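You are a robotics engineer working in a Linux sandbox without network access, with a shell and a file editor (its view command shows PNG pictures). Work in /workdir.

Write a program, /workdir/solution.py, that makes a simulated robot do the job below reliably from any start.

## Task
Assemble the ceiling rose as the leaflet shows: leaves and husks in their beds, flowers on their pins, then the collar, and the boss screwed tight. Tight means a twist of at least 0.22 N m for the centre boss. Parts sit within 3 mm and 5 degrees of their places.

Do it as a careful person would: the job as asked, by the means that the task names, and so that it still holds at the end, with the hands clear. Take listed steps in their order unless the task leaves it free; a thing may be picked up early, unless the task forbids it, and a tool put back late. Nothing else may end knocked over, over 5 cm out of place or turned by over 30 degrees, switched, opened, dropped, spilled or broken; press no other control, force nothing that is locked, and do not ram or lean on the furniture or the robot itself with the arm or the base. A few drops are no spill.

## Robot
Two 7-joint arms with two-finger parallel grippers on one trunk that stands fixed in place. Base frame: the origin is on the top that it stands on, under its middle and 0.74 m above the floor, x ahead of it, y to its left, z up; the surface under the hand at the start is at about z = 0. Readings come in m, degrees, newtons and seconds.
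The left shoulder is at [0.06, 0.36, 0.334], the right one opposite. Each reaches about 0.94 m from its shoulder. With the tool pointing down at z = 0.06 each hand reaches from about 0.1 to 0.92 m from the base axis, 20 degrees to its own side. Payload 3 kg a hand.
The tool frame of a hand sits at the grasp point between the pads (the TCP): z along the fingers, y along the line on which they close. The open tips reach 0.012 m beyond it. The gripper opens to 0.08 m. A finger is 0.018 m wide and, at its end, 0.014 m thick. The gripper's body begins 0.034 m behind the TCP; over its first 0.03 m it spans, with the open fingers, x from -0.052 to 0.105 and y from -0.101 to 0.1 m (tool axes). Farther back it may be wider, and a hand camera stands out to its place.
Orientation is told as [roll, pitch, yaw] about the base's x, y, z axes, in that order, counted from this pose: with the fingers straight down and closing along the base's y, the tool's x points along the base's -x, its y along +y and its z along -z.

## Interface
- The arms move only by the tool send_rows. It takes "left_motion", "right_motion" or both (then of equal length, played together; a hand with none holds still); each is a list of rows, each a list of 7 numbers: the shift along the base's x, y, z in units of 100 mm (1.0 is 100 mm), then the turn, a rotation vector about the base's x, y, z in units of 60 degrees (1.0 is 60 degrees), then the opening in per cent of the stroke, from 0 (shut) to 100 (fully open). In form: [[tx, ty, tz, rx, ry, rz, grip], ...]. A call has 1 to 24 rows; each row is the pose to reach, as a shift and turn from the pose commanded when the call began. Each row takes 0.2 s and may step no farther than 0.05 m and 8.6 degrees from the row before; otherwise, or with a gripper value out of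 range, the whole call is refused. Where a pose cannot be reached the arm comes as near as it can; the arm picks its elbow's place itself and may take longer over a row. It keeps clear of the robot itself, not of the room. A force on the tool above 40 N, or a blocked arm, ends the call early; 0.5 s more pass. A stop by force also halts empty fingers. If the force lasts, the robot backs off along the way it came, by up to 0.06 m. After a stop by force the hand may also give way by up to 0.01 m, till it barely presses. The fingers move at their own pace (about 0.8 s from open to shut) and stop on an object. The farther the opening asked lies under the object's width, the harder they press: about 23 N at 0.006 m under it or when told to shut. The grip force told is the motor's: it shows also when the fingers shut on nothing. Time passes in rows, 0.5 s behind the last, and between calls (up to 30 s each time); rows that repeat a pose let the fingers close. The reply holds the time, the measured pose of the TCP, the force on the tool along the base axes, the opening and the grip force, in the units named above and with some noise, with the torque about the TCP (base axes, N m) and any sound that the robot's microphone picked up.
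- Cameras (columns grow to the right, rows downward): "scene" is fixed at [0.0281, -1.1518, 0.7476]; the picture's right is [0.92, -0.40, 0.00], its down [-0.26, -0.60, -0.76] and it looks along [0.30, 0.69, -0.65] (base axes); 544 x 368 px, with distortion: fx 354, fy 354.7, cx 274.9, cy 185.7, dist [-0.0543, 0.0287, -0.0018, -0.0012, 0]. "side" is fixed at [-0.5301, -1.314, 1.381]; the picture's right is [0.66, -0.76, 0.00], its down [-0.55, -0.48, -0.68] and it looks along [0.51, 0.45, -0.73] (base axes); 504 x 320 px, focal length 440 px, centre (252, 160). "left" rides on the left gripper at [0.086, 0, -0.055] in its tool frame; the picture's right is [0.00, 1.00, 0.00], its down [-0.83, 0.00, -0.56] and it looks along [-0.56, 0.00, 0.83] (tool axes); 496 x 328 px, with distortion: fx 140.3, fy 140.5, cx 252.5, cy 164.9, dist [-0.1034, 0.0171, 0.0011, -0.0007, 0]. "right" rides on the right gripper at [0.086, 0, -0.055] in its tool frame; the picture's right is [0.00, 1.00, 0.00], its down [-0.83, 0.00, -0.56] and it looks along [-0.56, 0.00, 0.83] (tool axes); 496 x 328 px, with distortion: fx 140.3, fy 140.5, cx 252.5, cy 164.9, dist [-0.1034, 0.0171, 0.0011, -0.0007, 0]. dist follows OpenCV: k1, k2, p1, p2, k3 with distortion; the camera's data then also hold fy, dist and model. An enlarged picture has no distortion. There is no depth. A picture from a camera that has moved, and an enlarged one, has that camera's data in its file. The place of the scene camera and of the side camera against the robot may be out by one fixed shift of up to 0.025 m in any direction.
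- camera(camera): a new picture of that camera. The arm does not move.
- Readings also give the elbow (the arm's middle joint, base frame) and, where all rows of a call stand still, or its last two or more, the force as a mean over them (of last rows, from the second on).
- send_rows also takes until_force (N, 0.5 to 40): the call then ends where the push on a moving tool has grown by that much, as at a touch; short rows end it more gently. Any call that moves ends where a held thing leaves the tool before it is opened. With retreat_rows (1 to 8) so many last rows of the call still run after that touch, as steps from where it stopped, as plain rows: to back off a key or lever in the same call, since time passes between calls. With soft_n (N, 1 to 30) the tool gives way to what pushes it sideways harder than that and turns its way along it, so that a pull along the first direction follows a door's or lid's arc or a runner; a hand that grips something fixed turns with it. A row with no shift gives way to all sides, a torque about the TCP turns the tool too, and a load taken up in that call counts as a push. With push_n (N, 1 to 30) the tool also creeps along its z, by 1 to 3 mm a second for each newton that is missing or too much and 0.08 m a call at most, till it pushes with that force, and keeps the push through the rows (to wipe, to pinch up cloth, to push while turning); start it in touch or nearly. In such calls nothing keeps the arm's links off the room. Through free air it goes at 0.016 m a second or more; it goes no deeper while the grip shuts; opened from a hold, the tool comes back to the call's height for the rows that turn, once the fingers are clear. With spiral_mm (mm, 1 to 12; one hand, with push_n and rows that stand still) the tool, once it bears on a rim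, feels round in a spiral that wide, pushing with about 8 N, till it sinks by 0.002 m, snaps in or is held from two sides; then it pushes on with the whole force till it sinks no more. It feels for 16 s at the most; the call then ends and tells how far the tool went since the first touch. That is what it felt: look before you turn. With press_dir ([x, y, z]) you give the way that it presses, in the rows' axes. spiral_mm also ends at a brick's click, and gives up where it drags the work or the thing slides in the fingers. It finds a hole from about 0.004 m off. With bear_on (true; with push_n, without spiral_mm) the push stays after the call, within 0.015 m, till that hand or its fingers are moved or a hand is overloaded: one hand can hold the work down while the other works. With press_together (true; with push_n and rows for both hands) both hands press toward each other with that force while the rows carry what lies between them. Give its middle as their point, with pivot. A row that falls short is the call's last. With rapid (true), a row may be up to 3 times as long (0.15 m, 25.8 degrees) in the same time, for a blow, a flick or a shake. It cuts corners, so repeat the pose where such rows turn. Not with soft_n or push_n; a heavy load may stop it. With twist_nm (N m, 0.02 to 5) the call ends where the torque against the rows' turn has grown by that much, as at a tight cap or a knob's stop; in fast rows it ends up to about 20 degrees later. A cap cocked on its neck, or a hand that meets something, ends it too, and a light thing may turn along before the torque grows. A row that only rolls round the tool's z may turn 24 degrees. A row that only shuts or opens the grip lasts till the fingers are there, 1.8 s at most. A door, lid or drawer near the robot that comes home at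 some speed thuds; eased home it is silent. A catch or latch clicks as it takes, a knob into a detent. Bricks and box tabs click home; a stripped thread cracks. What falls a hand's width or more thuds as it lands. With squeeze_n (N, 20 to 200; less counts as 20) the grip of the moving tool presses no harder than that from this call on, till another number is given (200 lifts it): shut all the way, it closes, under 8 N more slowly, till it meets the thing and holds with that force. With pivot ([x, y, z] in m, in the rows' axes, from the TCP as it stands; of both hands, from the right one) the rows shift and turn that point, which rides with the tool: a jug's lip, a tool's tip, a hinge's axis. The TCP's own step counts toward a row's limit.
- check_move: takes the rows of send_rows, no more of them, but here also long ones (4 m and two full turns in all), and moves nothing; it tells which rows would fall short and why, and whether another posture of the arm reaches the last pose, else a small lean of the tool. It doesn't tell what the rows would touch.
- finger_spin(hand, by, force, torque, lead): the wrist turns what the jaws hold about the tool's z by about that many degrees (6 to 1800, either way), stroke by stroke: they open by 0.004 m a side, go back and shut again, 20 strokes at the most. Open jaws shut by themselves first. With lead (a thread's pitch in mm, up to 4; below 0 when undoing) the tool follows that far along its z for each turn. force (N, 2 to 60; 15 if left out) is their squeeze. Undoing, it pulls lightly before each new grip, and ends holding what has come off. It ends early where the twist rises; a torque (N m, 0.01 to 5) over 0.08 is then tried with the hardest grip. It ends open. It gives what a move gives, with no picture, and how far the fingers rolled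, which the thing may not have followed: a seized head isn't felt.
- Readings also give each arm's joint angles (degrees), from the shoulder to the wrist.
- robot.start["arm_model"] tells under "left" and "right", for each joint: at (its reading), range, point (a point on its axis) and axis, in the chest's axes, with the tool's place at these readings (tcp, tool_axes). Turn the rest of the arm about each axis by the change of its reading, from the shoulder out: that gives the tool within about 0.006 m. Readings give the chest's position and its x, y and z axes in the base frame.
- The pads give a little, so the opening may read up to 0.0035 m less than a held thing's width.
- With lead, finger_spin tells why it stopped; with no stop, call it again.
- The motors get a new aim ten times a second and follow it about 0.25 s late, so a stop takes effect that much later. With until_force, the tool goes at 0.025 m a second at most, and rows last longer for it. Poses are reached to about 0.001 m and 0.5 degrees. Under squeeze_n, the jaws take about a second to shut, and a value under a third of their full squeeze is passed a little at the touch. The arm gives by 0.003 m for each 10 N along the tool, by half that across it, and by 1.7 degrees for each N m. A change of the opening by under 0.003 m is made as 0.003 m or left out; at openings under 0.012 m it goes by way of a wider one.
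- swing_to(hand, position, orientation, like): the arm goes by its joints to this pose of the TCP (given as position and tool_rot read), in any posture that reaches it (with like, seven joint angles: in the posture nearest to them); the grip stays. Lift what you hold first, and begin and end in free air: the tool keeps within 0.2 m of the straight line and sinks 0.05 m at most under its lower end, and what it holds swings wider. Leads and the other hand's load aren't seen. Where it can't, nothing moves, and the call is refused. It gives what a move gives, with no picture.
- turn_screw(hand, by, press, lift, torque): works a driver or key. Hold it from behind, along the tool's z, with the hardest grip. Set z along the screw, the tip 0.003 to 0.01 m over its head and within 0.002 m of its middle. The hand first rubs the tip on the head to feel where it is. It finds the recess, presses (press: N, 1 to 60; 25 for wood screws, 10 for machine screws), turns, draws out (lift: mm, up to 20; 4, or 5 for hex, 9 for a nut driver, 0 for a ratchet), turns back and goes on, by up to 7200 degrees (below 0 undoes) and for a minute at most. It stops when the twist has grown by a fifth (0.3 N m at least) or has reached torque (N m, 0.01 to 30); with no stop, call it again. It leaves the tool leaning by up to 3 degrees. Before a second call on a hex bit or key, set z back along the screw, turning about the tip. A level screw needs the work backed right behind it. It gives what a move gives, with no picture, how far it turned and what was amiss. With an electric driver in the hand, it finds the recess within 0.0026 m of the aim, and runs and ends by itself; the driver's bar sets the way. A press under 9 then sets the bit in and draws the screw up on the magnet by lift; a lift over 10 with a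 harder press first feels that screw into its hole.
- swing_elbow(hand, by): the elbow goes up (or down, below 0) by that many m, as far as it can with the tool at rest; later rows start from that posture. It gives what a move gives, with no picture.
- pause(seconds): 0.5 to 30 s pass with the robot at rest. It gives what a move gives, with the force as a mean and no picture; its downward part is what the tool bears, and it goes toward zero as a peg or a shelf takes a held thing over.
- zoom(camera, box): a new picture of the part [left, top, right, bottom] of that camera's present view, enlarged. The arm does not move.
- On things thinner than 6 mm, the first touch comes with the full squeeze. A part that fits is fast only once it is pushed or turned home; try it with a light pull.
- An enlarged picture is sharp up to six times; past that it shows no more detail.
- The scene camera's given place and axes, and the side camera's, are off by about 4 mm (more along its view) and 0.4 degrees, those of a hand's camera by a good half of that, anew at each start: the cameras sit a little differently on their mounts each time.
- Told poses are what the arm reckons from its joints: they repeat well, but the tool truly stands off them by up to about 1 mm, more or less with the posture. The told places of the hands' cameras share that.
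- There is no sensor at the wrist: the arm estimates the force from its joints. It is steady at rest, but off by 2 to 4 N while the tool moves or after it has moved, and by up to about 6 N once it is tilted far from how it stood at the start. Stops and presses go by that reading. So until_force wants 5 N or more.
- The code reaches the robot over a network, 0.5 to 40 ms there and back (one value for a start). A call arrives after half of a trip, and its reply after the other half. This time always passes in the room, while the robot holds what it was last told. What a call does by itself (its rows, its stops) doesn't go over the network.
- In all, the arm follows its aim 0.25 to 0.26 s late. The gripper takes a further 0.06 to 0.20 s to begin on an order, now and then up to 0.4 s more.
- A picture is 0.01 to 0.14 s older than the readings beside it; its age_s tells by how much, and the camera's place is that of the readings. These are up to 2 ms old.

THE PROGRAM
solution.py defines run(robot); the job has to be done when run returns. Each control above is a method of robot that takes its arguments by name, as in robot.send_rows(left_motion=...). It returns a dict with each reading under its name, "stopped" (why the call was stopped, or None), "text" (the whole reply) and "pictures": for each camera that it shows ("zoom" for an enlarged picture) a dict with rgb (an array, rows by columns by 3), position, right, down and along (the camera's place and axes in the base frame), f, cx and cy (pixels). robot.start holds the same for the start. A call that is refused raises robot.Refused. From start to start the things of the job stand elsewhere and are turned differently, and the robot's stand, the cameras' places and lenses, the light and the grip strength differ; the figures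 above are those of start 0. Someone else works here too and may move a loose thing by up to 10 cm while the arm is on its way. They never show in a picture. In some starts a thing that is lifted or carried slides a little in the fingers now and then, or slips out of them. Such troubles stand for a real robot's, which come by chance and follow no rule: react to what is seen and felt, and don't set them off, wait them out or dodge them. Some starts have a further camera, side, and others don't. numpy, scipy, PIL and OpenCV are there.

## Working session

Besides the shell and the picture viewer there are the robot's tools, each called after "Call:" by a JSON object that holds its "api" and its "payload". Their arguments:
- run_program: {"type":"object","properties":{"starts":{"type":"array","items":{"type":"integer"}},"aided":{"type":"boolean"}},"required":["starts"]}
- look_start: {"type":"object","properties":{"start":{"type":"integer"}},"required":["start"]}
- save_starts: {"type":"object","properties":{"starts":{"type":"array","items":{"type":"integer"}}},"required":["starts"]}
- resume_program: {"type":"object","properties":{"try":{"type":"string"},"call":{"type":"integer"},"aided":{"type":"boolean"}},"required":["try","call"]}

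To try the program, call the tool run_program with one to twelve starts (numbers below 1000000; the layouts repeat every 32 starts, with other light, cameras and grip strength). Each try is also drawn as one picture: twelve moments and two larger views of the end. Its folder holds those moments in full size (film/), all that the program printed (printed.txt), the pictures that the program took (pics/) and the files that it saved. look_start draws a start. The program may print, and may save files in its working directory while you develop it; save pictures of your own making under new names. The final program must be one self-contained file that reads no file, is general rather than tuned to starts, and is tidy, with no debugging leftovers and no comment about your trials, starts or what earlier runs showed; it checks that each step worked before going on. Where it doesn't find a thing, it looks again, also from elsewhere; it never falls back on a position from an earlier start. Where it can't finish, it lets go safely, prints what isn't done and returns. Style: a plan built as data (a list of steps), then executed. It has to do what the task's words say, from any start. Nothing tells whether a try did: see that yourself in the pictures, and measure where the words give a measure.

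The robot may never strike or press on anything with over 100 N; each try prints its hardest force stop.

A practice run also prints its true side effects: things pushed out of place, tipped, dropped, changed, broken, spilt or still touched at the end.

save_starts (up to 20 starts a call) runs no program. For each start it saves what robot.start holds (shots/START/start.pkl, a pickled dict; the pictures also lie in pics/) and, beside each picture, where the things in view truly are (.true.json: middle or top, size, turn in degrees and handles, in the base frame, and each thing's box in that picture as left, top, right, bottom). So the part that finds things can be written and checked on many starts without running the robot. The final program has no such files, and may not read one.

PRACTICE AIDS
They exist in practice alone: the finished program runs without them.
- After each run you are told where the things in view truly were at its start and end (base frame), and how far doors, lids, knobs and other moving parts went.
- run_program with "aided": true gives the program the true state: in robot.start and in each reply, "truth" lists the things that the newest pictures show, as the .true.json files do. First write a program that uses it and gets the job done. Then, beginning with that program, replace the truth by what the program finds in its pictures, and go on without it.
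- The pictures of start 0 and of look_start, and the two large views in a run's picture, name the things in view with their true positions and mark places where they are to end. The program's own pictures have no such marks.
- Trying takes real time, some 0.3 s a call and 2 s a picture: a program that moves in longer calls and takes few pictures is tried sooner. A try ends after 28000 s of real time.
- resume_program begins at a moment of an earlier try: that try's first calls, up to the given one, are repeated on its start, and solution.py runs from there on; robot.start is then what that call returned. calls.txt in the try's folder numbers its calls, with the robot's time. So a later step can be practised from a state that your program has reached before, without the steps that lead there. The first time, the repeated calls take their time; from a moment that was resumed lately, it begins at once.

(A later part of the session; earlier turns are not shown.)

```bash
cd /workdir; sed -n 961,1400p solution.py
```

```text
    def grounded(self):
        """The part set exactly on the table, and upright, as far as it nearly lies so."""
        heights = carry(self.pose, self.kind.surface)[..., 2]
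        if heights.min() > 5 * MM:
            return self
        level = np.ptp(heights[1]) < 7 * MM and tilt(self.pose) < 90
        return self.upright() if level else Part(self.kind, raised(self.pose, -heights.min()))

    def skin(self):
        """Balls along the middle and the edge of the part's underside."""
        points = carry(self.pose, np.r_[self.kind.surface[0, ::12], self.kind.surface[1, ::3]])
        return np.c_[points, np.full(len(points), 3 * MM)]


@dataclass(eq=False)
class Place:
    """Where a part belongs on the plate."""
    kind: Kind
    offset: np.ndarray


# What the robot keeps its hands away from: the arms' feet and the pole between them.
# It lets its fingers come nearer by the leeway.
FINGER_LEEWAY = 0.011
ROBOT_STAND = [Solid(points) for points in (
    *[turned([(101, 0), (88, 150)], 24).reshape(-1, 3) + (0.065, y, 0) for y in (0.3535, -0.3535)],
    *[block((-190, -30), (-105, 105), (0, 120)) + SHOULDER[side] * (1, 1, 0) for side in SIDES],
    *[block((-190, 15), (-105, 105), (0, 25)) + SHOULDER[side] * (1, 1, 0) for side in SIDES],
    np.concatenate([block((-60, 0), (-25, 25), (110,)), block((-200, -100), (-25, 25), (900,))]),
    drum(56, 70), block((-70, 80), (-29, 29), (55, 118)))]
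TABLE = block((-1500, 1500), (-1500, 1500), (-500, 0))
# From the plate: what else stands on the bench, low at first and then taller.
NEIGHBOURS = [block((-500, 500), (550, 1500), (0, 40)), block((-500, 500), (630, 1500), (0, 300))]
UNSEEN_BACKDROP = [block((450, 1500), (-1500, 1500), (0, 280)), block((690, 1500), (-1500, 1500), (0, 1500))]


@dataclass
class Scene:
    """What is known of the table."""
    plate: np.ndarray = None
    leaflet: np.ndarray = None
    loose: list = field(default_factory=list)     # parts that wait
    filled: list = field(default_factory=list)    # places that hold their part

    def parts(self):
        return self.loose + [self.due(place) for place in self.filled]

    def add(self, part):
        """Take a loose part into the list, instead of any that was thought to lie there."""
        self.loose = [other for other in self.loose if length(other.middle() - part.middle()) > 12 * MM] + [part]
        return part

    def forget(self, part):
        self.loose = [other for other in self.loose if other is not part]

    def in_work_area(self, spot):
        beside_robot = spot[0] > 0 and clearance(np.array([[*spot, 0]]), ROBOT_STAND) > -FINGER_LEEWAY
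        return beside_robot and -0.65 < spot[1] - self.plate[1, 3] < 0.58

    def fittings(self):
        """Clouds of points, in the plate's frame, for all that stands up from it."""
        return PLATE_HUB + [carry(place.offset, points) for place in self.filled for points in place.kind.bulk]

    def due(self, place):
        """The part as it should lie in a place."""
        return Part(place.kind, self.plate @ place.offset)

    def goals(self, place):
        return alike(self.plate @ place.offset, place.kind)

    def misfit(self, part, place):
        """The step from its place to a part."""
        return step_between(nearest(self.goals(place), part.pose), part.pose)

    def sits_right(self, part, place):
        if part.kind is not place.kind:
            return False
        misfit = self.misfit(part, place)
        foot = carry(nudged(np.eye(4), misfit), part.kind.surface[1])
        return (length(misfit[:2]) < 2.5 and foot[:, 2].max() < 3 * MM and tilt(part.pose) < 15
                and (abs(misfit[5]) < 4 or place.kind is BOSS))

    def holds_its_part(self, place):
        """Whether a place is filled. A loose part that has been seen to sit right in it fills it from now on."""
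        part = next((part for part in self.loose if self.sits_right(part, place)), None)
        if part and place not in self.filled:
            self.forget(part)
            self.filled.append(place)
        return place in self.filled

    def solids(self, without=None):
        clouds = [TABLE] + [points for part in self.loose if part is not without for points in part.bulk()]
        clouds += UNSEEN_BACKDROP if self.leaflet is None else [carry(self.leaflet, points) for points in BACKDROP]
        if self.plate is not None:
            clouds += [carry(self.plate, points) for points in [PLATE_DISC] + PLATE_TRIM + self.fittings()]
            clouds += [points + self.plate[:3, 3] for points in NEIGHBOURS]
        return [Solid(points) for points in clouds]


# ------------------------------------------------------------------ the arms

PARKED = np.array([10, -55, 0, 100, 0, 110, -45])
TOUCH = 8       # N
TIGHT = 0.35    # N m: what the boss needs, with a margin for the error of the reading


def ball_gap(balls, others):
    gaps = length(balls[..., :, None, :3] - others[..., None, :, :3]) - balls[..., 3:] - others[..., None, :, 3]
    return gaps.min(axis=(-1, -2))


class Arm:
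    """One arm with its hand and its camera."""

    def __init__(self, robot, side, readings):
        self.robot, self.side, self.readings = robot, side, readings
        self.other = SIDES[1 - SIDES.index(side)]
        self.opening = FULL_OPENING
        self.mount = np.zeros(6)    # the camera's true pose, as a step from the told one
        self.cast = 0               # the tint that the camera gives to wood
        self.load = None            # the part in the hand, with its pose in the tool's frame
        self.hover = None           # the pose from which the hand has gone down among the things

    def read(self, name):
        return np.array(self.readings[f"{self.side}_{name}"], float)

    @property
    def pose(self):
        turn = Rotation.from_euler("xyz", self.read("tool_rot"), degrees=True)
        return frame(self.read("position"), turn.as_matrix() @ POINTING_DOWN)

    def call(self, control, **arguments):
        reply = getattr(self.robot, control)(**arguments)
        self.readings.update(reply)
        if "left the tool" in str(reply["stopped"]):
            self.readings.update(self.robot.send_rows(**self.rows([])))
        if self.load and self.read("finger_gap") < 6 * MM:
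            part, self.load = self.held(), None
            raise Lost(part, "has slipped out of the fingers")
        return reply

    def held(self):
        """The load where it is now."""
        return Part(self.load.kind, self.pose @ self.load.pose)

    def rows(self, way, stride=0.025):
        start = self.pose
        poses = [start]
        for pose in way:
            step = step_between(poses[-1], pose)
            count = int(max(length(step[:3]) * MM / stride, length(step[3:]) / 8)) + 1
            poses += between(poses[-1], pose, np.arange(1, count + 1) / count)
        if len(poses) > 24 and stride < 0.04:
            return self.rows(way, stride * 1.2)
        rows = [np.r_[(pose[:3, 3] - start[:3, 3]) * 10,
                      Rotation.from_matrix(pose[:3, :3] @ start[:3, :3].T).as_rotvec(degrees=True) / 60,
                      100 * self.opening / FULL_OPENING].tolist() for pose in poses[1:] + poses[-1:]]
        return {f"{self.side}_motion": rows}

    def can_glide(self, *way):
        return "short" not in self.robot.check_move(**self.rows(way))["text"]

    def glide(self, *way, stride=0.025, **options):
        """Move straight through some poses; tell whether the hand has gone all the way."""
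        reply = self.call("send_rows", **self.rows(way, stride), **options)
        return reply["stopped"] is None and all(length((pose - self.pose)[:3, 3]) < 5 * MM for pose in way[-1:])

    def set_fingers(self, opening):
        self.opening = min(opening, FULL_OPENING)
        self.glide()

    def spin(self, degrees):
        """Turn the boss between the fingers. Gives its way along the thread (mm) and what stopped it."""
        reply = self.call("finger_spin", hand=self.side, by=degrees, force=20, torque=TIGHT,
                          lead=float(np.copysign(THREAD_PITCH, degrees)))
        return float(reply["fingers rolled"]) / 360 * THREAD_PITCH, reply["stopped"] or ""

    def swing(self, joints):
        pose = link_poses(self.side, joints)[6]
        angles = Rotation.from_matrix(pose[:3, :3] @ POINTING_DOWN).as_euler("xyz", degrees=True)
        try:
            reply = self.call("swing_to", hand=self.side, position=pose[:3, 3].tolist(),
                              orientation=angles.tolist(), like=np.asarray(joints, float).tolist())
        except self.robot.Refused:
            return False
        if reply["stopped"]:
            raise Setback(f"the {self.side} arm was stopped on its way: {reply['stopped']}")
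        return True

    def lead(self, joints):
        """Go to a posture in short stages, where one long swing is refused."""
        start = self.read("joint angles")
        path = np.linspace(start, joints, int(abs(joints - start).max() / 4) + 2)[1:]
        for stage in np.array_split(path, len(path) // 6 + 1):
            way = link_poses(self.side, stage)[6]
            if not (self.swing(stage[-1]) or self.can_glide(*way) and self.glide(*way)):
                return False
        return True

    def room(self, joints, solids, other_joints=PARKED):
        """The gaps that postures leave between the arm and the scene, and to the rest of the robot."""
        poses = link_poses(self.side, joints)
        links = arm_balls(poses, range(2, 7))
        outer = np.concatenate([links, carry_balls(poses[6], HAND_BALLS)], axis=-2)
        column = arm_balls(poses, range(2))[..., :9, :]
        other = link_poses(self.other, other_joints)
        other = np.concatenate([arm_balls(other), carry_balls(other[6], np.r_[HAND_BALLS[:16], [(0, 0, 0, 0.05)]])])
        return clearance(links + (0, 0, 0, 0.01), solids), np.min([
            clearance(outer, ROBOT_STAND), ball_gap(outer[..., 11:36, :], column) - 0.012,
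            ball_gap(outer[..., :36, :], other) - 0.045], axis=0)

    def way_is_free(self, goal, solids, wary):
        """Whether the straight way of the joints to a posture keeps clear of everything.

        Where an end of the way is tight, a wary way has to gain room from there on.
        """
        start = self.read("joint angles")
        span = abs(goal - start).max()
        path = np.linspace(start, goal, int(span / 2.5) + 3)
        tools = link_poses(self.side, path)[6]
        gaps = [*self.room(path, solids, self.readings[f"{self.other}_joint angles"]),
                clearance(carry_balls(tools, hand_balls(self.read("finger_gap"))), solids + ROBOT_STAND)]
        if self.load:
            gaps.append(clearance(carry_balls(tools, self.load.skin()), solids + ROBOT_STAND))
        gaps = np.min(gaps, axis=0)
        gain = np.linspace(0, span, len(path)) * 0.6 * MM * wary
        return np.all(gaps > np.minimum(np.minimum(gaps[0] + gain, gaps[-1] + gain[::-1]), AMPLE) - 4 * MM)

    def way_out(self, joints):
        """Postures that lead from a given one up into free air."""
        pose = link_poses(self.side, joints)[6]
        outward = (pose[:3, 3] - SHOULDER[self.side]) * (1, 1, 0)
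        stops = [joints]
        for height in (0.04, 0.1, 0.2):
            shift = unit(outward) * np.clip(0.42 - length(outward), -height, height) + (0, 0, height)
            higher, reached = follow(self.side, stops[-1:], frame(shift) @ pose)
            if reached[0] and joint_room(higher[0]) > 1:
                stops.append(higher[0])
        bearing = np.clip(heading(outward) * JOINT_SIGN[self.side][0], -70, 50)
        return stops + [np.array([bearing, -25, 0, 128, 0, 77, joints[6]])]

    def travel(self, goal, solids):
        """Go to a posture, as directly as is safe."""
        hover, self.hover = self.hover, None
        if hover is not None and hover[2, 3] > self.pose[2, 3] + 0.01:
            self.glide(raised(self.pose, (hover[2, 3] - self.pose[2, 3]) / 3), hover, stride=0.012)
        stops = self.way_out(goal) + self.way_out(self.read("joint angles"))[:0:-1]
        while stops and abs(goal - self.read("joint angles")).max() > 2:
            for move, wary, index in product((self.swing, self.lead), (True, False), range(len(stops))):
                if self.way_is_free(stops[index], solids, wary) and move(stops[index]):
                    stops = stops[:index]
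                    break
            else:
                raise Setback(f"the {self.side} arm finds no free way")

    def picture(self, points):
        """An enlarged picture that just holds some points, as far as the camera sees them."""
        lens = self.robot.start["pictures"][self.side]
        seen = carry(inverse(nudged(self.pose @ CAMERA, self.mount)), points)
        flat = np.clip(seen[:, :2] / np.maximum(seen[:, 2:], 0.01), (-1.6, -1.2), (1.6, 0.75))
        k1, k2 = lens.get("dist", (0, 0))[:2]
        square = (flat ** 2).sum(axis=1, keepdims=True)
        pixels = flat * (1 + k1 * square + k2 * square ** 2) * lens["f"] + (lens["cx"], lens["cy"])
        whole = np.array(lens["rgb"].shape[1::-1], float)
        size = whole * np.clip((np.ptp(pixels, axis=0) / whole).max(), 1 / 6, 0.9)
        corner = np.clip((pixels.min(axis=0) + pixels.max(axis=0) - size) / 2, 0, whole - size)
        reply = self.robot.zoom(camera=self.side, box=np.r_[corner, corner + size].tolist())
        view = View(reply["pictures"]["zoom"], self.mount, self.cast)
        finger = FINGER + (0, self.read("finger_gap") / 2, 0)
        view.hidden = view.cover(carry(self.pose, points) for points in (finger, finger * (1, -1, 1), PALM))
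        return view


# ------------------------------------------------------- choosing how to grasp

PITCHES = (0, 10, -10, 20, -20, 30, -30, 42, 52, 60)    # leans of the hand that raise its camera
HOVER = 0.105
EASY = 14    # the cost up to which a move is made without a search for a better one


@dataclass
class Grasp:
    pose: np.ndarray       # of the tool, in the frame of the held part
    width: float
    cost: float
    onset: np.ndarray      # of the tool, in the part's frame before the fingers close
    span: float            # the least opening there


@dataclass
class Reach:
    """How an arm comes down to a pose of its tool."""
    way: list             # poses, from the hover down
    opening: float
    joints: np.ndarray    # at the hover
    cost: float


@dataclass
class Move:
    arm: Arm
    part: Part
    grasp: Grasp
    goal: np.ndarray
    pick: Reach
    cost: float


def hand_pose(turn, pitch, tips, setback=0):
    """The tool's pose with its pads over the origin and their lowest corners at some height (mm)."""
    axes = rot(2, turn) @ rot(1, pitch) @ POINTING_DOWN
    pad = rot(2, turn) @ (setback, 0, tips + 9 * abs(axes[2]).sum())
    return frame((pad - 2.5 * axes[:, 2]) * MM, axes)


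def neat_grasps(kind):
    """Grasps that take a part as it lies."""
    for (x, turn, setback, width, tips, cost), pitch in product(kind.grips, PITCHES):
        pose = frame((x * MM, 0, 0)) @ hand_pose(turn, pitch, tips, setback * np.sign(pitch))
        yield Grasp(pose, width * MM, cost + abs(pitch) / 12, pose, width * MM)


def rough_grasps(part, grasps):
    """Variants of some grasps for tight corners, in which the closing fingers shift and turn the part.

    A leaf that they turn also slides toward their tips, so they reach that much farther.
    """
    turns = range(-45, 46, 15) if part.kind.repeats == 1 or part.askew() else (-10, 0, 10)
    points, up = part.kind.surface.reshape(-1, 3), part.pose[2, :3]
    for grasp, turn in product(grasps, turns):
        axes = Rotation.from_rotvec(turn * up, degrees=True).as_matrix() @ grasp.onset[:3, :3]
        ahead = unit(np.cross(up, axes[:, 1]))
        middle = grasp.onset[:3, 3] + ahead * (ahead @ axes[:, 2]) * abs(turn) / 3 * MM * (part.kind is LEAF)
        across = (points[abs((points - middle) @ ahead) < 0.022] - middle) @ axes[:, 1]
        for shift in range(-24, 25, 4):
            span = 2 * abs(across - shift * MM).max()
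            if span < FULL_OPENING - 6 * MM:
                yield replace(grasp, cost=grasp.cost + abs(shift) / 6 + (turn / 15) ** 2,
                              onset=frame(middle + shift * MM * axes[:, 1], axes), span=span)


def releases(load):
    """Poses of the tool that leave its load on the table at the origin, with their costs, the best first.

    It costs a little if the part has to drop or tip, and much if it may not come to rest upright.
    """
    kind, hand = load.kind, hand_balls(0.06)
    axes = np.array([load.pose[:3, :3].T] + [rot(0, roll) @ rot(1, pitch) @ POINTING_DOWN
                                             for roll in (0, 35, -35) for pitch in range(-60, 101, 10)])
    ups = axes[:, 2] @ load.pose[:3, :3]
    places = (ups @ -kind.corners.T).max(axis=1)[:, None] * (0, 0, 1) - axes @ load.middle()
    drops = np.maximum(2.5 * MM - places[:, 2] - (axes[:, 2] @ hand[:, :3].T - hand[:, 3]).min(axis=1), 0)
    rests = kind.settled(unit(ups[:, None] + 0.25 * np.r_[np.eye(3), -np.eye(3)]))
    costs = drops / (3 * MM) + 4 * np.arccos(np.clip(ups[:, 2], -1, 1)) + 20 * (1 - rests[..., 2].mean(axis=1))
    costs[1:] += 1
    return [(costs[index], raised(frame(places[index], axes[index]), drops[index])) for index in np.argsort(costs)]


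def askew_grasps(part):
    """Grasps of a part in any attitude. The closing fingers take up a little of its slope."""
    kind, grasps = part.kind, []
    for (x, way, width), sign in product(kind.spans, (1, -1)):
        across = sign * part.pose[:3, :3] @ way
        slope = np.degrees(np.arcsin(np.clip(across[2], -1, 1)))
        lean = slope - np.clip(slope, -15, 15)
        hold = inverse(part.pose) @ frame(carry(part.pose, (x * MM, 0, kind.waist * MM)), rot(2, heading(across) - 90))
        for pitch, tips in product(PITCHES, (-9, -5, -2, 1)) if abs(slope) < 48 else ():
            pose, onset = [hold @ frame(axes=rot(0, roll)) @ hand_pose(0, pitch, tips) for roll in (slope, lean)]
            cost = abs(pitch) / 20 + abs(slope) / 8 + (tips + 9) / 3 + 3 * way[2]
            grasps.append(Grasp(pose, width * MM, cost, onset, (width + abs(slope - lean) / 5) * MM))
    own = [Solid(points) for points in kind.bulk]
    return [grasp for grasp in grasps if clearance(carry_balls(grasp.pose, hand_balls(grasp.width + 8 * MM)), own) > 0]


def way_down(arm, pose, kind):
    """The poses by which a tool comes down. The first is the hover, in easy reach of the arm."""
    outward = (pose[:3, 3] - SHOULDER[arm.side]) * (1, 1, 0)
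    wrist = length(outward) - 0.25 * pose[:3, 2] @ unit(outward)
    ease = np.clip(np.clip(wrist, 0.3, 0.78) - wrist, -0.035, 0.035)
    hover = frame(pose[:3, 2] * (-0.06, -0.06, 0) + ease * unit(outward)) @ raised(pose, HOVER)
    return [hover, raised(pose, kind.entry * MM), pose]


class Planner:
    """Finds ways to handle one part in the scene as it stands."""

    def __init__(self, scene, part, mishaps):
        self.kind, self.solids, self.mishaps = part.kind, scene.solids(without=part), mishaps
        self.plate, self.known = scene.plate, {}

    def finger_room(self, arm, pose, width):
        """The best opening around a part, and the gap that the hand then leaves."""
        way = way_down(arm, pose, self.kind)
        poses = np.array(between(*way[:2], (0, 0.5)) + between(*way[1:], (0, 0.5, 1)))
        openings = np.minimum(width + np.array([6, 12, 20]) * MM, FULL_OPENING)
        fingers = np.array([carry_balls(poses, finger_balls(opening)) for opening in openings])
        gaps = np.minimum(clearance(fingers, self.solids), clearance(fingers, ROBOT_STAND) + FINGER_LEEWAY)
        gaps = np.minimum.accumulate(gaps.min(axis=1))
        best = np.argmax(np.minimum(gaps, 3 * MM) + 0.03 * openings)
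        return openings[best], min(4 * gaps[best], clearance(carry_balls(poses, HAND_BALLS), self.solids).min())

    def reach(self, arm, pose, width):
        key = (arm.side, width, *np.round(pose[:3].ravel() + 1e-5, 3))
            self.known[key] = self.work_out(arm, pose, width)

    def work_out(self, arm, pose, width):
        joints = postures(arm.side, pose)
        if not len(joints):
            return None
        opening, gap = self.finger_room(arm, pose, width)
        if gap < 2 * MM:
            return None
        joints = joints[np.argsort(strain(joints))[:36:3]]
        way = way_down(arm, pose, self.kind)
        path, reached = [], True
        for stop in way[::-1]:
            joints, arrived = follow(arm.side, joints, stop)
            reached &= arrived & (joint_room(joints) > 1)
            path.append(joints)
        gaps, own_gaps = np.min(arm.room(np.array(path), self.solids), axis=1)
        gaps = np.minimum(gaps, gap)
        costs = (strain(np.array(path)).max(axis=0) + 10 * MM / np.maximum(gaps, MM)
                 + np.maximum(18 - own_gaps / MM, 0) / 2)
        costs[~reached | (gaps < MM) | (own_gaps < 0)] = np.inf
        for side, other in self.mishaps:
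            costs += (side == arm.side) * 12 / (1 + (length(step_between(pose, other)) / 15) ** 2)
        best = costs.argmin()
        return Reach(way, opening, joints[best], costs[best]) if np.isfinite(costs[best]) else None

    def move(self, arms, part, goals, grasps=None):
        """The best way for one arm to take a part and set it down in one of some poses."""
        best = None
        for grasp, arm in product(self.roomy(part, neat_grasps(self.kind)) if grasps is None else grasps, arms):
            if best and best.cost < grasp.cost + 5:
                break
            pick = self.reach(arm, part.pose @ grasp.onset, grasp.span)
            for goal in goals if pick else ():
```

```bash
cd /workdir; sed -n 1401,1720p solution.py
```

```text
                put = self.reach(arm, goal @ grasp.pose, grasp.width)
                if put:
                    cost = grasp.cost + pick.cost + put.cost + abs(put.joints - pick.joints).max() / 200
                    if not best or cost < best.cost:
                        best = Move(arm, part, grasp, goal, pick, cost)
        return best

    def roomy(self, part, grasps):
        """Those grasps of a part that leave room for the hand, the handiest first."""
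        grasps, own = iter(sorted(grasps, key=lambda grasp: grasp.cost)), [Solid(points) for points in part.bulk()]
        while batch := list(islice(grasps, 500)):
            hands = np.array([carry_balls(part.pose @ grasp.onset, hand_balls(grasp.span + 6 * MM))
                              for grasp in batch])
            gaps = np.min([clearance(hands, self.solids), clearance(hands, ROBOT_STAND) + FINGER_LEEWAY,
                           clearance(hands[:, :len(HAND_BALLS)], own) + MM], axis=0)
            yield from (grasp for grasp, gap in zip(batch, gaps) if gap > 0)

    def reachable(self, arms, part, grasps):
        """Those grasps of a part that an arm can come down to, the handiest first."""
        return (grasp for grasp in self.roomy(part, grasps)
                if any(self.reach(arm, part.pose @ grasp.onset, grasp.span) for arm in arms))

    def best_reach(self, arm, poses, width):
        reaches = [self.reach(arm, pose, width) for pose in poses]
        return min(filter(None, reaches), key=lambda reach: reach.cost, default=None)

    def screw_reach(self, arms, boss):
        """The arm to turn the boss with, and its reach. The hand leans a little only where it has to."""
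        for lean in (0, 2, -2, 4, -4, 6, -6):
            grips = alike(boss.pose, BOSS) @ hand_pose(0, lean, 9)
            found = [(arm, reach) for arm in arms if (reach := self.best_reach(arm, grips, 37 * MM))]
            if found:
                return min(found, key=lambda entry: entry[1].cost)
        raise Setback("no hand reaches the boss from above")

    @cached_property
    def free_spots(self):
        """Lists of free poses at a few spots on the table, first at the handy ones with room all round."""
        spots = block(range(200, 601, 40), range(-560, 481, 40), (0,)) + (0, self.plate[1, 3], 0)
        solids, turns = self.solids[1:] + ROBOT_STAND, [frame(axes=rot(2, turn)) for turn in range(0, 360, 30)]
        poses = np.array([frame(spot) @ turns for spot in spots])
        gaps = clearance(carry_balls(poses, Part(self.kind, frame((0, 0, 0.01))).skin() + (0, 0, 0, 0.012)), solids)
        costs = length(spots - (0.4, 0.4 * self.plate[1, 3], 0)) - 12 * gaps.min(axis=1)
        chosen = []
        for index in np.argsort(costs):
            if gaps[index].max() > 0 and all(length(spots[chosen] - spots[index]) > 0.07):
                chosen.append(index)
        return [list(poses[index, gaps[index] > 0]) for index in chosen[:7]]

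    def relay(self, arms, part, goals, grasps):
        """A move to a spot on the table from which the part can be brought to one of the goals."""
        grasps = list(islice(self.reachable(arms, part, grasps), 20))
        found = []
        for poses in self.free_spots:
            while poses and not (found and found[-1].cost < EASY):
                move = self.move(arms, part, poses, grasps)
                if not move:
                    break
                onward = self.move(arms, Part(self.kind, move.goal), goals)
                if onward:
                    move.cost = max(move.cost, onward.cost)
                    found.append(move)
                poses = [pose for pose in poses if pose is not move.goal]
            if any(move.cost < EASY + 6 for move in found):
                break
        return min(found, key=lambda move: move.cost, default=None)

    def way_aside(self, arms, arm, load, width, goals=()):
        """How an arm sets a load down on the table, if possible upright and within reach of the goals."""
        for cost, release in releases(load)[:12]:
            fallback = None
            for poses in self.free_spots:
                reaches = [self.reach(arm, pose @ release, width) for pose in poses]
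                for reach in sorted(filter(None, reaches), key=lambda reach: reach.cost):
                    reach = replace(reach, cost=reach.cost + cost)
                    if not goals or self.move(arms, Part(self.kind, reach.way[-1] @ load.pose).upright(), goals):
                        return reach
                    fallback = fallback or reach
            if fallback:
                return fallback
        return None

    def rescue(self, arms, part):
        """The best move that takes up a part which lies askew and turns it toward upright."""
        grasps = [replace(grasp, cost=grasp.cost + releases(Part(self.kind, inverse(grasp.pose)))[0][0])
                  for grasp in askew_grasps(part)]
        grasps = chain(self.reachable(arms, part, grasps), self.reachable(arms, part, rough_grasps(part, grasps)))
        found = []
        for grasp, arm in product(islice(grasps, 6), arms):
            pick = self.reach(arm, part.pose @ grasp.onset, grasp.span)
            put = pick and self.way_aside(arms, arm, Part(self.kind, inverse(grasp.pose)), grasp.width)
            if put:
                goal = put.way[-1] @ inverse(grasp.pose)
                found.append(Move(arm, part, grasp, goal, pick, grasp.cost + pick.cost + put.cost))
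        return min(found, key=lambda move: move.cost, default=None)


# Where a camera looks at the plate from: bearing, distance, height, and the hand's turn from the bearing.
CAMERA_STATIONS = [(270, 0.1, 0.22, 180), (315, 0.17, 0.26, 270), (0, 0.08, 0.42, 180), (45, 0.17, 0.26, 90),
                   (90, 0.1, 0.22, 180), (90, 0.17, 0.26, 270), (270, 0.17, 0.26, 90), (180, 0.1, 0.22, 180),
                   (45, 0.11, 0.25, 180), (135, 0.12, 0.36, 180), (315, 0.11, 0.25, 180), (90, 0.2, 0.3, 90)]


def viewpoint(arm, eye, target, turns, solids):
    """The posture that puts an arm's camera at eye with a free sight of target, or None."""
    aim = Rotation.align_vectors([unit(np.subtract(target, eye))], [(0, 0, -1)])[0].as_matrix()
    found = []
    for turn in turns:
        axes = aim @ rot(2, turn) @ rot(1, 20) @ POINTING_DOWN
        pose = frame(eye - axes @ CAMERA[:3, 3], axes)
        if clearance(carry_balls(pose, hand_balls(FULL_OPENING)), solids + ROBOT_STAND) >= AMPLE:
            found += list(postures(arm.side, pose))
    found = np.array(sorted(found, key=strain)[:60:3]).reshape(-1, 7)
    found = found[np.min(arm.room(found, solids), axis=0) > 0.02] if len(found) else found
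    return found[0] if len(found) and strain(found[0]) < 7 else None


# ------------------------------------------------------------------- the work

class Job:
    """The steps of the job. Each checks its own result and raises Setback if that is wrong."""

    def __init__(self, robot):
        readings = dict(robot.start)
        self.robot = robot
        self.arms = [Arm(robot, side, readings) for side in SIDES]
        self.scene = Scene()
        self.mishaps = []    # arms and tool poses that have gone wrong
        self.trail = None    # where a part last went astray
        self.unfound = []    # the kinds that the last search left lacking
        self.searches = 0

    # Moving

    def holder(self):
        return next((arm for arm in self.arms if arm.load), None)

    def go(self, arm, joints):
        solids = self.scene.solids()
        for other in self.arms:
            if other is not arm and abs(other.read("joint angles") - PARKED).max() > 10:
                other.travel(PARKED, solids)
        arm.travel(joints, solids)

    def hover(self, arm, reach):
        try:
            self.go(arm, reach.joints)
        except Setback:
            self.mishaps.append((arm.side, reach.way[-1]))
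            raise
        arm.opening = 0 if arm.load else FULL_OPENING
        arm.glide(reach.way[0])

    def lower(self, arm, pose, kind):
        """Come down to a pose from its hover, ever slower. Tells whether nothing was in the way."""
        hover, entry, _ = way_down(arm, pose, kind)
        if not arm.can_glide(hover, entry, pose):
            self.mishaps.append((arm.side, pose))
            raise Setback(f"the {arm.side} arm does not reach down there")
        arm.hover = hover
        return (arm.glide(hover, *between(hover, entry, [0.6]), stride=0.012)
                and arm.glide(entry, stride=0.005, until_force=TOUCH)
                and arm.glide(pose, stride=0.0025, until_force=TOUCH))

    def rise(self, arm, kind):
        arm.glide(*way_down(arm, arm.pose, kind)[1::-1], stride=0.012)

    # Looking

    def look_from(self, eye, target, points, turns=(0, 180), arms=None):
        """A view of some points from the given eye, or None if no camera gets there."""
        solids = self.scene.solids()
        for arm in arms or sorted(self.arms, key=lambda arm: length(SHOULDER[arm.side] - target)):
            joints = viewpoint(arm, np.array(eye), target, turns, solids)
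            if joints is not None:
                try:
                    self.go(arm, joints)
                except Setback:
                    continue
                arm.set_fingers(0 if arm.load else FULL_OPENING)
                return arm.picture(points)
        return None

    def views_of(self, spot, radius, slant):
        """Views of all within a radius (mm) of a spot, from one side after another."""
        for height, bearing in product((0.14, 0.26), (180, 60, 300, 120, 240, 0)):
            eye = spot + rot(2, bearing + 25 * self.searches) @ (slant, 0, 1) * (height + radius * MM)
            view = self.look_from(eye, spot, ring(radius, 0) + spot, range(0, 360, 45))
            if view:
                yield view.without([carry(self.scene.leaflet, BACKDROP[0])])

    def overviews(self):
        """Wide views of where a part went astray and then of the whole table, each time from other places."""
        shift = rot(2, 130 * self.searches) @ (0.05 * bool(self.searches), 0, 0)
        self.searches += 1
        middle = self.scene.plate[:3, 3] + shift
        spots = [] if self.trail is None else [self.trail * (1, 1, 0) + shift, self.trail * (1, 1, 0) - 2 * shift]
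        spots += [middle + (x, y, 0) for row, y in enumerate((-0.45, -0.15, 0.15, 0.45))
                  for x in (-0.15, 0.18)[::(-1) ** row]]
        for spot in spots:
            eye = (np.clip(spot[0], middle[0] - 0.05, middle[0] + 0.1), spot[1], 0.5)
            view = self.look_from(eye, spot, block((-240, 240), (-250, 250), (0,)) + spot)
            if view:
                yield view

    def note_parts(self, view):
        """Bring the list of the parts that lie upright on the table up to date with a view."""
        scene = self.scene
        others = [carry(scene.plate, PLATE_DISC), carry(scene.leaflet, BACKDROP[0])]
        others += [points for part in scene.loose if part.askew() for points in part.bulk()]
        for part in find_parts(view.without(others)):
            if scene.in_work_area(part.middle()):
                scene.add(part)

    def note_part(self, arm, part):
        """An upright part as the hand that hovers over it sees it."""
        view = arm.picture(carry(part.pose, ring(100, 0)))
        self.scene.forget(part)
        self.note_parts(view)
        found = find_again(view, part)
        if not found:
            raise Lost(part, "is not where it was")
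        return self.scene.add(found)

    def note_plate(self, view):
        plate = find_plate(view, self.scene.plate, 3, 0, self.scene.fittings())
        if plate is None:
            self.locate_plate()
            raise Setback("the plate is not where it was")
        self.scene.plate = plate

    def note_load(self, arm):
        """Measure how the part lies in the hand. Tells whether that worked."""
        view = arm.picture(carry(arm.held().pose, np.concatenate(arm.load.kind.bulk) * 1.2))
        pose = find_in_hand(view, arm.pose, arm.load, arm.read("finger_gap"))
        if pose is not None:
            arm.load.pose = pose
        return pose is not None

    # Taking stock

    def lift_hands(self):
        for arm in self.arms:
            if not arm.glide(raised(arm.pose, max(0.4 - arm.pose[2, 3], 0))):
                raise Setback(f"the {arm.side} hand does not rise")

    def locate_plate(self):
        for y in (-0.15, 0.25, -0.5):
            view = self.look_from((0.33, y, 0.5), (0.33, y, 0), block((100, 560), (-520, 520), (0,)) + (0, y, 0))
            middle = spot_plate(view) if view else None
            if middle is None:
                continue
            view = self.look_from(middle + (0, -np.copysign(0.15, middle[1]), 0.36), middle,
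                                  ring(170, FLOOR) + middle, turns=range(0, 360, 90))
            axes = np.eye(3) if self.scene.plate is None else self.scene.plate[:3, :3]
            plate = find_plate(view, frame(middle, axes), 15, 30, self.scene.fittings()) if view else None
            if plate is not None:
                middle = plate[:3, 3] - view.pose[:3, 2] * plate[2, 3] / view.pose[2, 2]
                self.scene.plate = frame(middle, rot(2, heading(plate[:, 0])))
                return
        raise Setback("the backplate is not to be seen")

    def locate_leaflet(self):
        middle = self.scene.plate[:3, 3]
        for y in (0, 0.1, -0.1):
            view = self.look_from(middle + (0.1, y, 0.48), middle + (0.2, 0, 0),
                                  block((100, 350), (-300, 300), (0, 100)) + middle)
            self.scene.leaflet = find_leaflet(view, self.scene.plate) if view else None
            if self.scene.leaflet is not None:
                return
        raise Setback("the leaflet is not to be seen")

    def check_camera(self, side):
        """Find how a hand's camera sits on its mount and sees colours, from views of the plate from several sides."""
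        arm, plate = self.arms[SIDES.index(side)], self.scene.plate
        views = []
        for farther, (bearing, distance, height, turn) in product((0, 0.04, 0.08), CAMERA_STATIONS):
            eye = plate[:3, 3] + rot(2, bearing) @ (distance + farther, 0, height)
            target = plate[:3, 3] if turn == 180 else eye * (1, 1, 0)
            view = self.look_from(eye, target, carry(plate, ring(145, FLOOR)), [bearing + turn], [arm])
            if view:
                views.append(view)
            if len(views) == 6:
                break
        arm.mount, self.scene.plate = true_mount(views, plate)
        arm.cast = np.median([np.median(view.tint[view.without([carry(plate, PLATE_DISC)]).hidden == 0])
                              for view in views])

    def survey(self):
        for view in self.overviews():
            self.note_parts(view)
        self.unfound = []

    def lacking(self):
        """The kinds of which not all parts are accounted for."""
        known = [part.kind for part in self.scene.parts() + [arm.load for arm in self.arms if arm.load]]
        return [kind for kind in KINDS if known.count(kind) < kind.count]

    def examine(self, spot, kinds):
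        """Look at a spot from three sides, and note a part of some kinds that lies there in any attitude."""
        views = list(islice(self.views_of(spot, 85, 0.5), 3))
        finds = [find_stray(views, kind, spot, self.scene.parts()) for kind in kinds if len(views) > 1]
        part, merit = max(finds, key=lambda find: find[1], default=(None, 0))
        if merit > 0.4:
            self.scene.add(part)

    def seek(self):
        """Examine all plaster that no known part accounts for, till no part is lacking."""
        scene, tried = self.scene, []
        trail = scene.plate[:3, 3] if self.trail is None else self.trail
        for view in self.overviews():
            known = [carry(scene.leaflet, BACKDROP[0])] + [points for part in scene.parts() for points in part.bulk()]
            patches_seen = [(np.r_[border.mean(axis=0), 0.02], any(kind.pink == pink for kind in self.lacking()))
                            for border, pink in plaster_patches(view.without(known), 0.02)]
            for spot, _ in sorted(patches_seen, key=lambda patch: length(patch[0] - trail) - 0.2 * patch[1]):
                new = all(length(spot - other) > 0.025 for other in tried)
                if new and self.lacking() and scene.in_work_area(spot):
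                    tried.append(spot)
                    self.examine(spot, self.lacking())
            self.note_parts(view)
```

```bash
cd /workdir; sed -n 1721,1995p solution.py
```

```text
            if not self.lacking():
                break
        self.trail, self.unfound = None, self.lacking()

    # Handling the parts

    def choose(self, place):
        """The next thing to do toward filling a place: a move there, or to a better spot on the table."""
        scene, goals = self.scene, self.scene.goals(place)
        for part in filter(Part.askew, scene.loose):
            move = Planner(scene, part, self.mishaps).rescue(self.arms, part)
            if move:
                return move
        parts = sorted((part for part in scene.loose if part.kind is place.kind and not part.askew()),
                       key=lambda part: apart(part.pose, goals[0]))
        planners, found = [(part, Planner(scene, part, self.mishaps)) for part in parts], []
        for part, planner in planners:
            found += filter(None, [planner.move(self.arms, part, goals)])
            if found and found[-1].cost < EASY:
                return found[-1]
        best = min(found, key=lambda move: move.cost, default=None)
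        for rough, (part, planner) in product((False, True), planners):
            grasps = neat_grasps(part.kind)
            relay = planner.relay(self.arms, part, goals, rough_grasps(part, grasps) if rough else grasps)
            if relay and not (best and best.cost < relay.cost + 4):
                best = relay
            if best and best.cost < EASY + 6:
                break
        if not best:
            scene.loose = [part for part in scene.loose if part.kind is not place.kind]
            self.survey()
            raise Setback(f"no {place.kind.name} was to be had")
        return best

    def pick(self, move):
        arm, grasp, kind = move.arm, move.grasp, move.part.kind
        self.hover(arm, move.pick)
        part = move.part if move.part.askew() else self.note_part(arm, move.part)
        pose = nearest([pose @ grasp.onset for pose in alike(part.pose, kind)], arm.pose)
        opening, gap = Planner(self.scene, part, self.mishaps).finger_room(arm, pose, grasp.span)
        if gap < MM or length(step_between(arm.pose, pose)[3:]) > 16:
            raise Setback(f"a {kind.name} has to be taken another way")
        arm.set_fingers(opening)
        down = self.lower(arm, pose, kind) or arm.pose[2, 3] < pose[2, 3] + 4 * MM and arm.glide(raised(arm.pose, MM))
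        self.scene.forget(part)
        if down:
            arm.set_fingers(0)
            if -6 * MM < arm.read("finger_gap") - grasp.width < 2.5 * MM:
                miss = step_between(pose, arm.pose) * (1, 0, 1, 0, 1, 0)
                arm.load = Part(kind, inverse(nudged(grasp.pose, miss)))
                self.rise(arm, kind)
                return
        arm.set_fingers(opening)
        self.rise(arm, kind)
        self.mishaps.append((arm.side, pose))
        raise Lost(part, "has escaped the fingers")

    def let_go(self, arm, opening):
        """Release the load and rise from it. Gives the part as it was let go."""
        part, arm.load = arm.held(), None
        arm.set_fingers(min(opening, arm.read("finger_gap") + 9 * MM))
        self.rise(arm, part.kind)
        arm.set_fingers(FULL_OPENING)
        self.trail = part.middle()
        return part

    def set_aside(self, arm, goals=()):
        """Put the load on a free spot of the table, if possible one from which it can reach a goal."""
        self.note_load(arm)
        planner = Planner(self.scene, arm.load, self.mishaps)
        reach = planner.way_aside(self.arms, arm, arm.load, arm.read("finger_gap") + MM, goals)
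        if not reach:
            raise Setback(f"there is no room to put a {arm.load.kind.name} down")
        self.hover(arm, reach)
        self.lower(arm, reach.way[-1], arm.load.kind)
        part = self.let_go(arm, reach.opening).grounded()
        if part.askew():
            self.examine(part.upright().middle(), [part.kind])
        else:
            self.scene.add(part)

    def insert(self, arm, place):
        """Lower the load from the hover into its place. Tells whether it has gone in."""
        scene, kind = self.scene, place.kind
        pose = raised(nearest(scene.goals(place), arm.held().pose), -0.3 * MM) @ inverse(arm.load.pose)
        if Planner(scene, arm.load, self.mishaps).finger_room(arm, pose, arm.read("finger_gap"))[1] < 0:
            return False
        self.lower(arm, pose, kind)
        if kind.repeats > 1 and 4 < scene.misfit(arm.held(), place)[2] < kind.entry:
            arm.glide(push_n=TOUCH, spiral_mm=3, press_dir=[0, 0, -1])
        self.note_load(arm)
        misfit = scene.misfit(arm.held(), place)
        if misfit[2] > 3:
            self.rise(arm, kind)
            return False
        if abs(misfit[5]) > 1.2 and kind in (FLOWER, COLLAR):
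            arm.glide(spun(arm.held().pose, -misfit[5]) @ inverse(arm.load.pose), until_force=TOUCH)
        return True

    def seat(self, arm, place, most_cost):
        """Bring the load to its place and let go there; or keep it, if it does not go in as it is held."""
        for _ in range(3):
            goals, planner = self.scene.goals(place), Planner(self.scene, arm.load, self.mishaps)
            reach = planner.best_reach(arm, goals @ inverse(arm.load.pose), arm.read("finger_gap") + MM)
            if not reach or reach.cost > most_cost:
                return
            self.hover(arm, reach)
            self.note_plate(arm.picture(carry(goals[0], ring(85, 0))).without(arm.held().bulk()))
            if not self.note_load(arm):
                return
            if self.insert(arm, place):
                part = self.let_go(arm, reach.opening)
                view = arm.picture(carry(goals[0], ring(85, 0)))
                self.note_plate(view.without(part.bulk()))
                self.check_place(place, view)
                return
        self.mishaps.append((arm.side, reach.way[-1]))

    def check_place(self, place, view):
        """Count a place as filled if a view, or else a closer look, shows its part in it."""
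        scene, due = self.scene, self.scene.due(place)
        scene.filled = [other for other in scene.filled if other is not place]
        nearer = [points for other in scene.parts() for points in other.bulk()
                  if length(points.mean(axis=0) - view.pose[:3, 3]) < length(due.middle() - view.pose[:3, 3]) - 0.015]
        found = find_again(view.without(nearer), due)
        if found and scene.sits_right(found, place):
            scene.add(found)
        else:
            self.examine(due.middle(), [due.kind])
        if not scene.holds_its_part(place):
            raise Lost(due, "does not sit in its place")

    def fit_part(self, place):
        for _ in range(6):
            if not self.holder() and self.lacking() not in ([], self.unfound):
                self.seek()
            if self.scene.holds_its_part(place):
                return
            goals, direct, cost = self.scene.goals(place), True, EASY
            if not self.holder():
                move = self.choose(place)
                self.pick(move)
                direct, cost = apart(move.goal, goals[0]) < MM, max(move.cost, EASY)
            arm = self.holder()
            wanted = arm.load.kind is place.kind
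            if wanted and direct:
                self.seat(arm, place, cost + EASY)
            if arm.load:
                self.set_aside(arm, goals if wanted else ())
        raise Setback(f"the {place.kind.name} does not go into its place")

    def inspect(self, places):
        """Make sure that all of some places still hold their parts."""
        for place in places:
            self.fit_part(place)
        view = next(self.views_of(self.scene.plate[:3, 3], PLATE_RADIUS + 15, 0.15), None)
        if not view:
            raise Setback("no camera gets over the plate")
        self.note_plate(view)
        for place in places:
            self.check_place(place, view)

    def note_boss(self, arm, place):
        """Measure from the hover how far (mm) the boss still is from the collar."""
        view = arm.picture(carry(self.scene.due(place).pose, ring(85, 0)))
        for view in chain([view], islice(self.views_of(self.scene.due(place).middle(), 85, 0.6), 3)):
            self.note_plate(view)
            height = boss_height(view, self.scene.plate)
            if height:
                place.offset[2, 3] = height * MM
                return height - COLLAR_TOP
        self.check_place(place, view)
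        raise Setback("the boss's height is not to be seen")

    def run_down(self, arm, rest):
        """Turn the boss down by rest (mm), backing off where it binds too soon. Tells whether it is tight."""
        home = raised(arm.pose, -rest * MM)
        for _ in range(16):
            advance, stop = arm.spin(540)
            rest -= advance
            if "twist" in stop and rest > 3:
                rest -= arm.spin(-360)[0]
            elif stop or rest < -3:
                return "twist" in stop
            arm.glide(raised(spun(home, step_between(home, arm.pose)[5]), rest * MM), until_force=TOUCH)
        return False

    def screw_boss(self, place):
        """Run the boss down its thread and tighten it."""
        self.fit_part(place)
        scene, boss = self.scene, self.scene.due(place)
        others = [other for other in scene.filled if other is not place]
        arm, reach = Planner(replace(scene, filled=others), boss, self.mishaps).screw_reach(self.arms, boss)
        self.hover(arm, reach)
        rest = self.note_boss(arm, place)
        self.hover(arm, reach)
        grip = scene.due(place).pose @ inverse(boss.pose) @ reach.way[-1]
        arm.set_fingers(reach.opening)
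        tight = self.lower(arm, grip, BOSS) and self.run_down(arm, rest)
        arm.set_fingers(reach.opening)
        self.rise(arm, BOSS)
        arm.set_fingers(FULL_OPENING)
        if self.note_boss(arm, place) > 2.5 or not tight:
            self.mishaps.append((arm.side, grip))
            raise Setback("the boss is not tight on the collar")

    def put_down(self):
        if self.holder():
            self.set_aside(self.holder())

    def clear_hands(self):
        """Park the arms. A part that has found no better spot is set down on whatever lies below it."""
        arm = self.holder()
        if arm:
            arm.glide(raised(arm.pose, -arm.pose[2, 3]), until_force=TOUCH)
            self.let_go(arm, FULL_OPENING)
        self.go(self.arms[0], PARKED)


# ------------------------------------------------------------------- the plan

@dataclass
class Step:
    title: str
    action: object
    details: tuple = ()
    tries: int = 3


def make_plan():
    def place(kind, bearing, radius, height, turn):
        return Place(kind, frame(rot(2, bearing) @ (radius, 0, height) * MM, rot(2, turn)))

    places = ([place(LEAF, sector, 82, SEAT, sector) for sector in SECTORS]
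              + [place(HUSK, sector + 30, 79, SEAT, sector + 30) for sector in SECTORS]
              + [place(FLOWER, sector + 30, PIN_RADIUS, SEAT, 0) for sector in SECTORS])
    collar, boss = place(COLLAR, 0, 0, HUB_TOP + 0.5, 0), place(BOSS, 0, 0, THREAD_START, 0)
    return [Step("lift the hands", Job.lift_hands),
            Step("find the backplate", Job.locate_plate),
            Step("find the leaflet", Job.locate_leaflet),
            *[Step(f"check the {side} camera", Job.check_camera, (side,)) for side in SIDES],
            Step("measure the leaflet", Job.locate_leaflet),
            Step("find the parts", Job.survey),
            *[Step(f"fit {place.kind.name} {count % 6 + 1}", Job.fit_part, (place,), tries=12)
              for count, place in enumerate(places)],
            Step("check leaves, husks and flowers", Job.inspect, (places,), tries=12),
            Step("fit the collar", Job.fit_part, (collar,), tries=12),
            Step("set the boss on the stud", Job.fit_part, (boss,), tries=12),
            Step("screw the boss tight", Job.screw_boss, (boss,), tries=6),
            Step("check that husks and flowers have stayed put", Job.inspect, (places[6:],), tries=6),
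            Step("check the whole rose", Job.inspect, (places + [collar, boss],), tries=1)]


def carry_out(job, step):
    """Tells whether the step has worked within its tries."""
    for _ in range(step.tries):
        try:
            step.action(job, *step.details)
            return True
        except (Setback, job.robot.Refused, np.linalg.LinAlgError, cv2.error) as setback:
            print(f"{step.title}: {setback}")
            if isinstance(setback, Lost):
                job.trail = setback.spot
    return False


def run(robot):
    job, plan = Job(robot), make_plan()
    while plan and carry_out(job, plan[0]):
        plan.pop(0)
    carry_out(job, Step("put down what is held", Job.put_down))
    last = Step("clear the hands", Job.clear_hands)
    if not carry_out(job, last):
        plan.append(last)
    print("Not done: " + "; ".join(step.title for step in plan) if plan else "The rose is assembled.")
```

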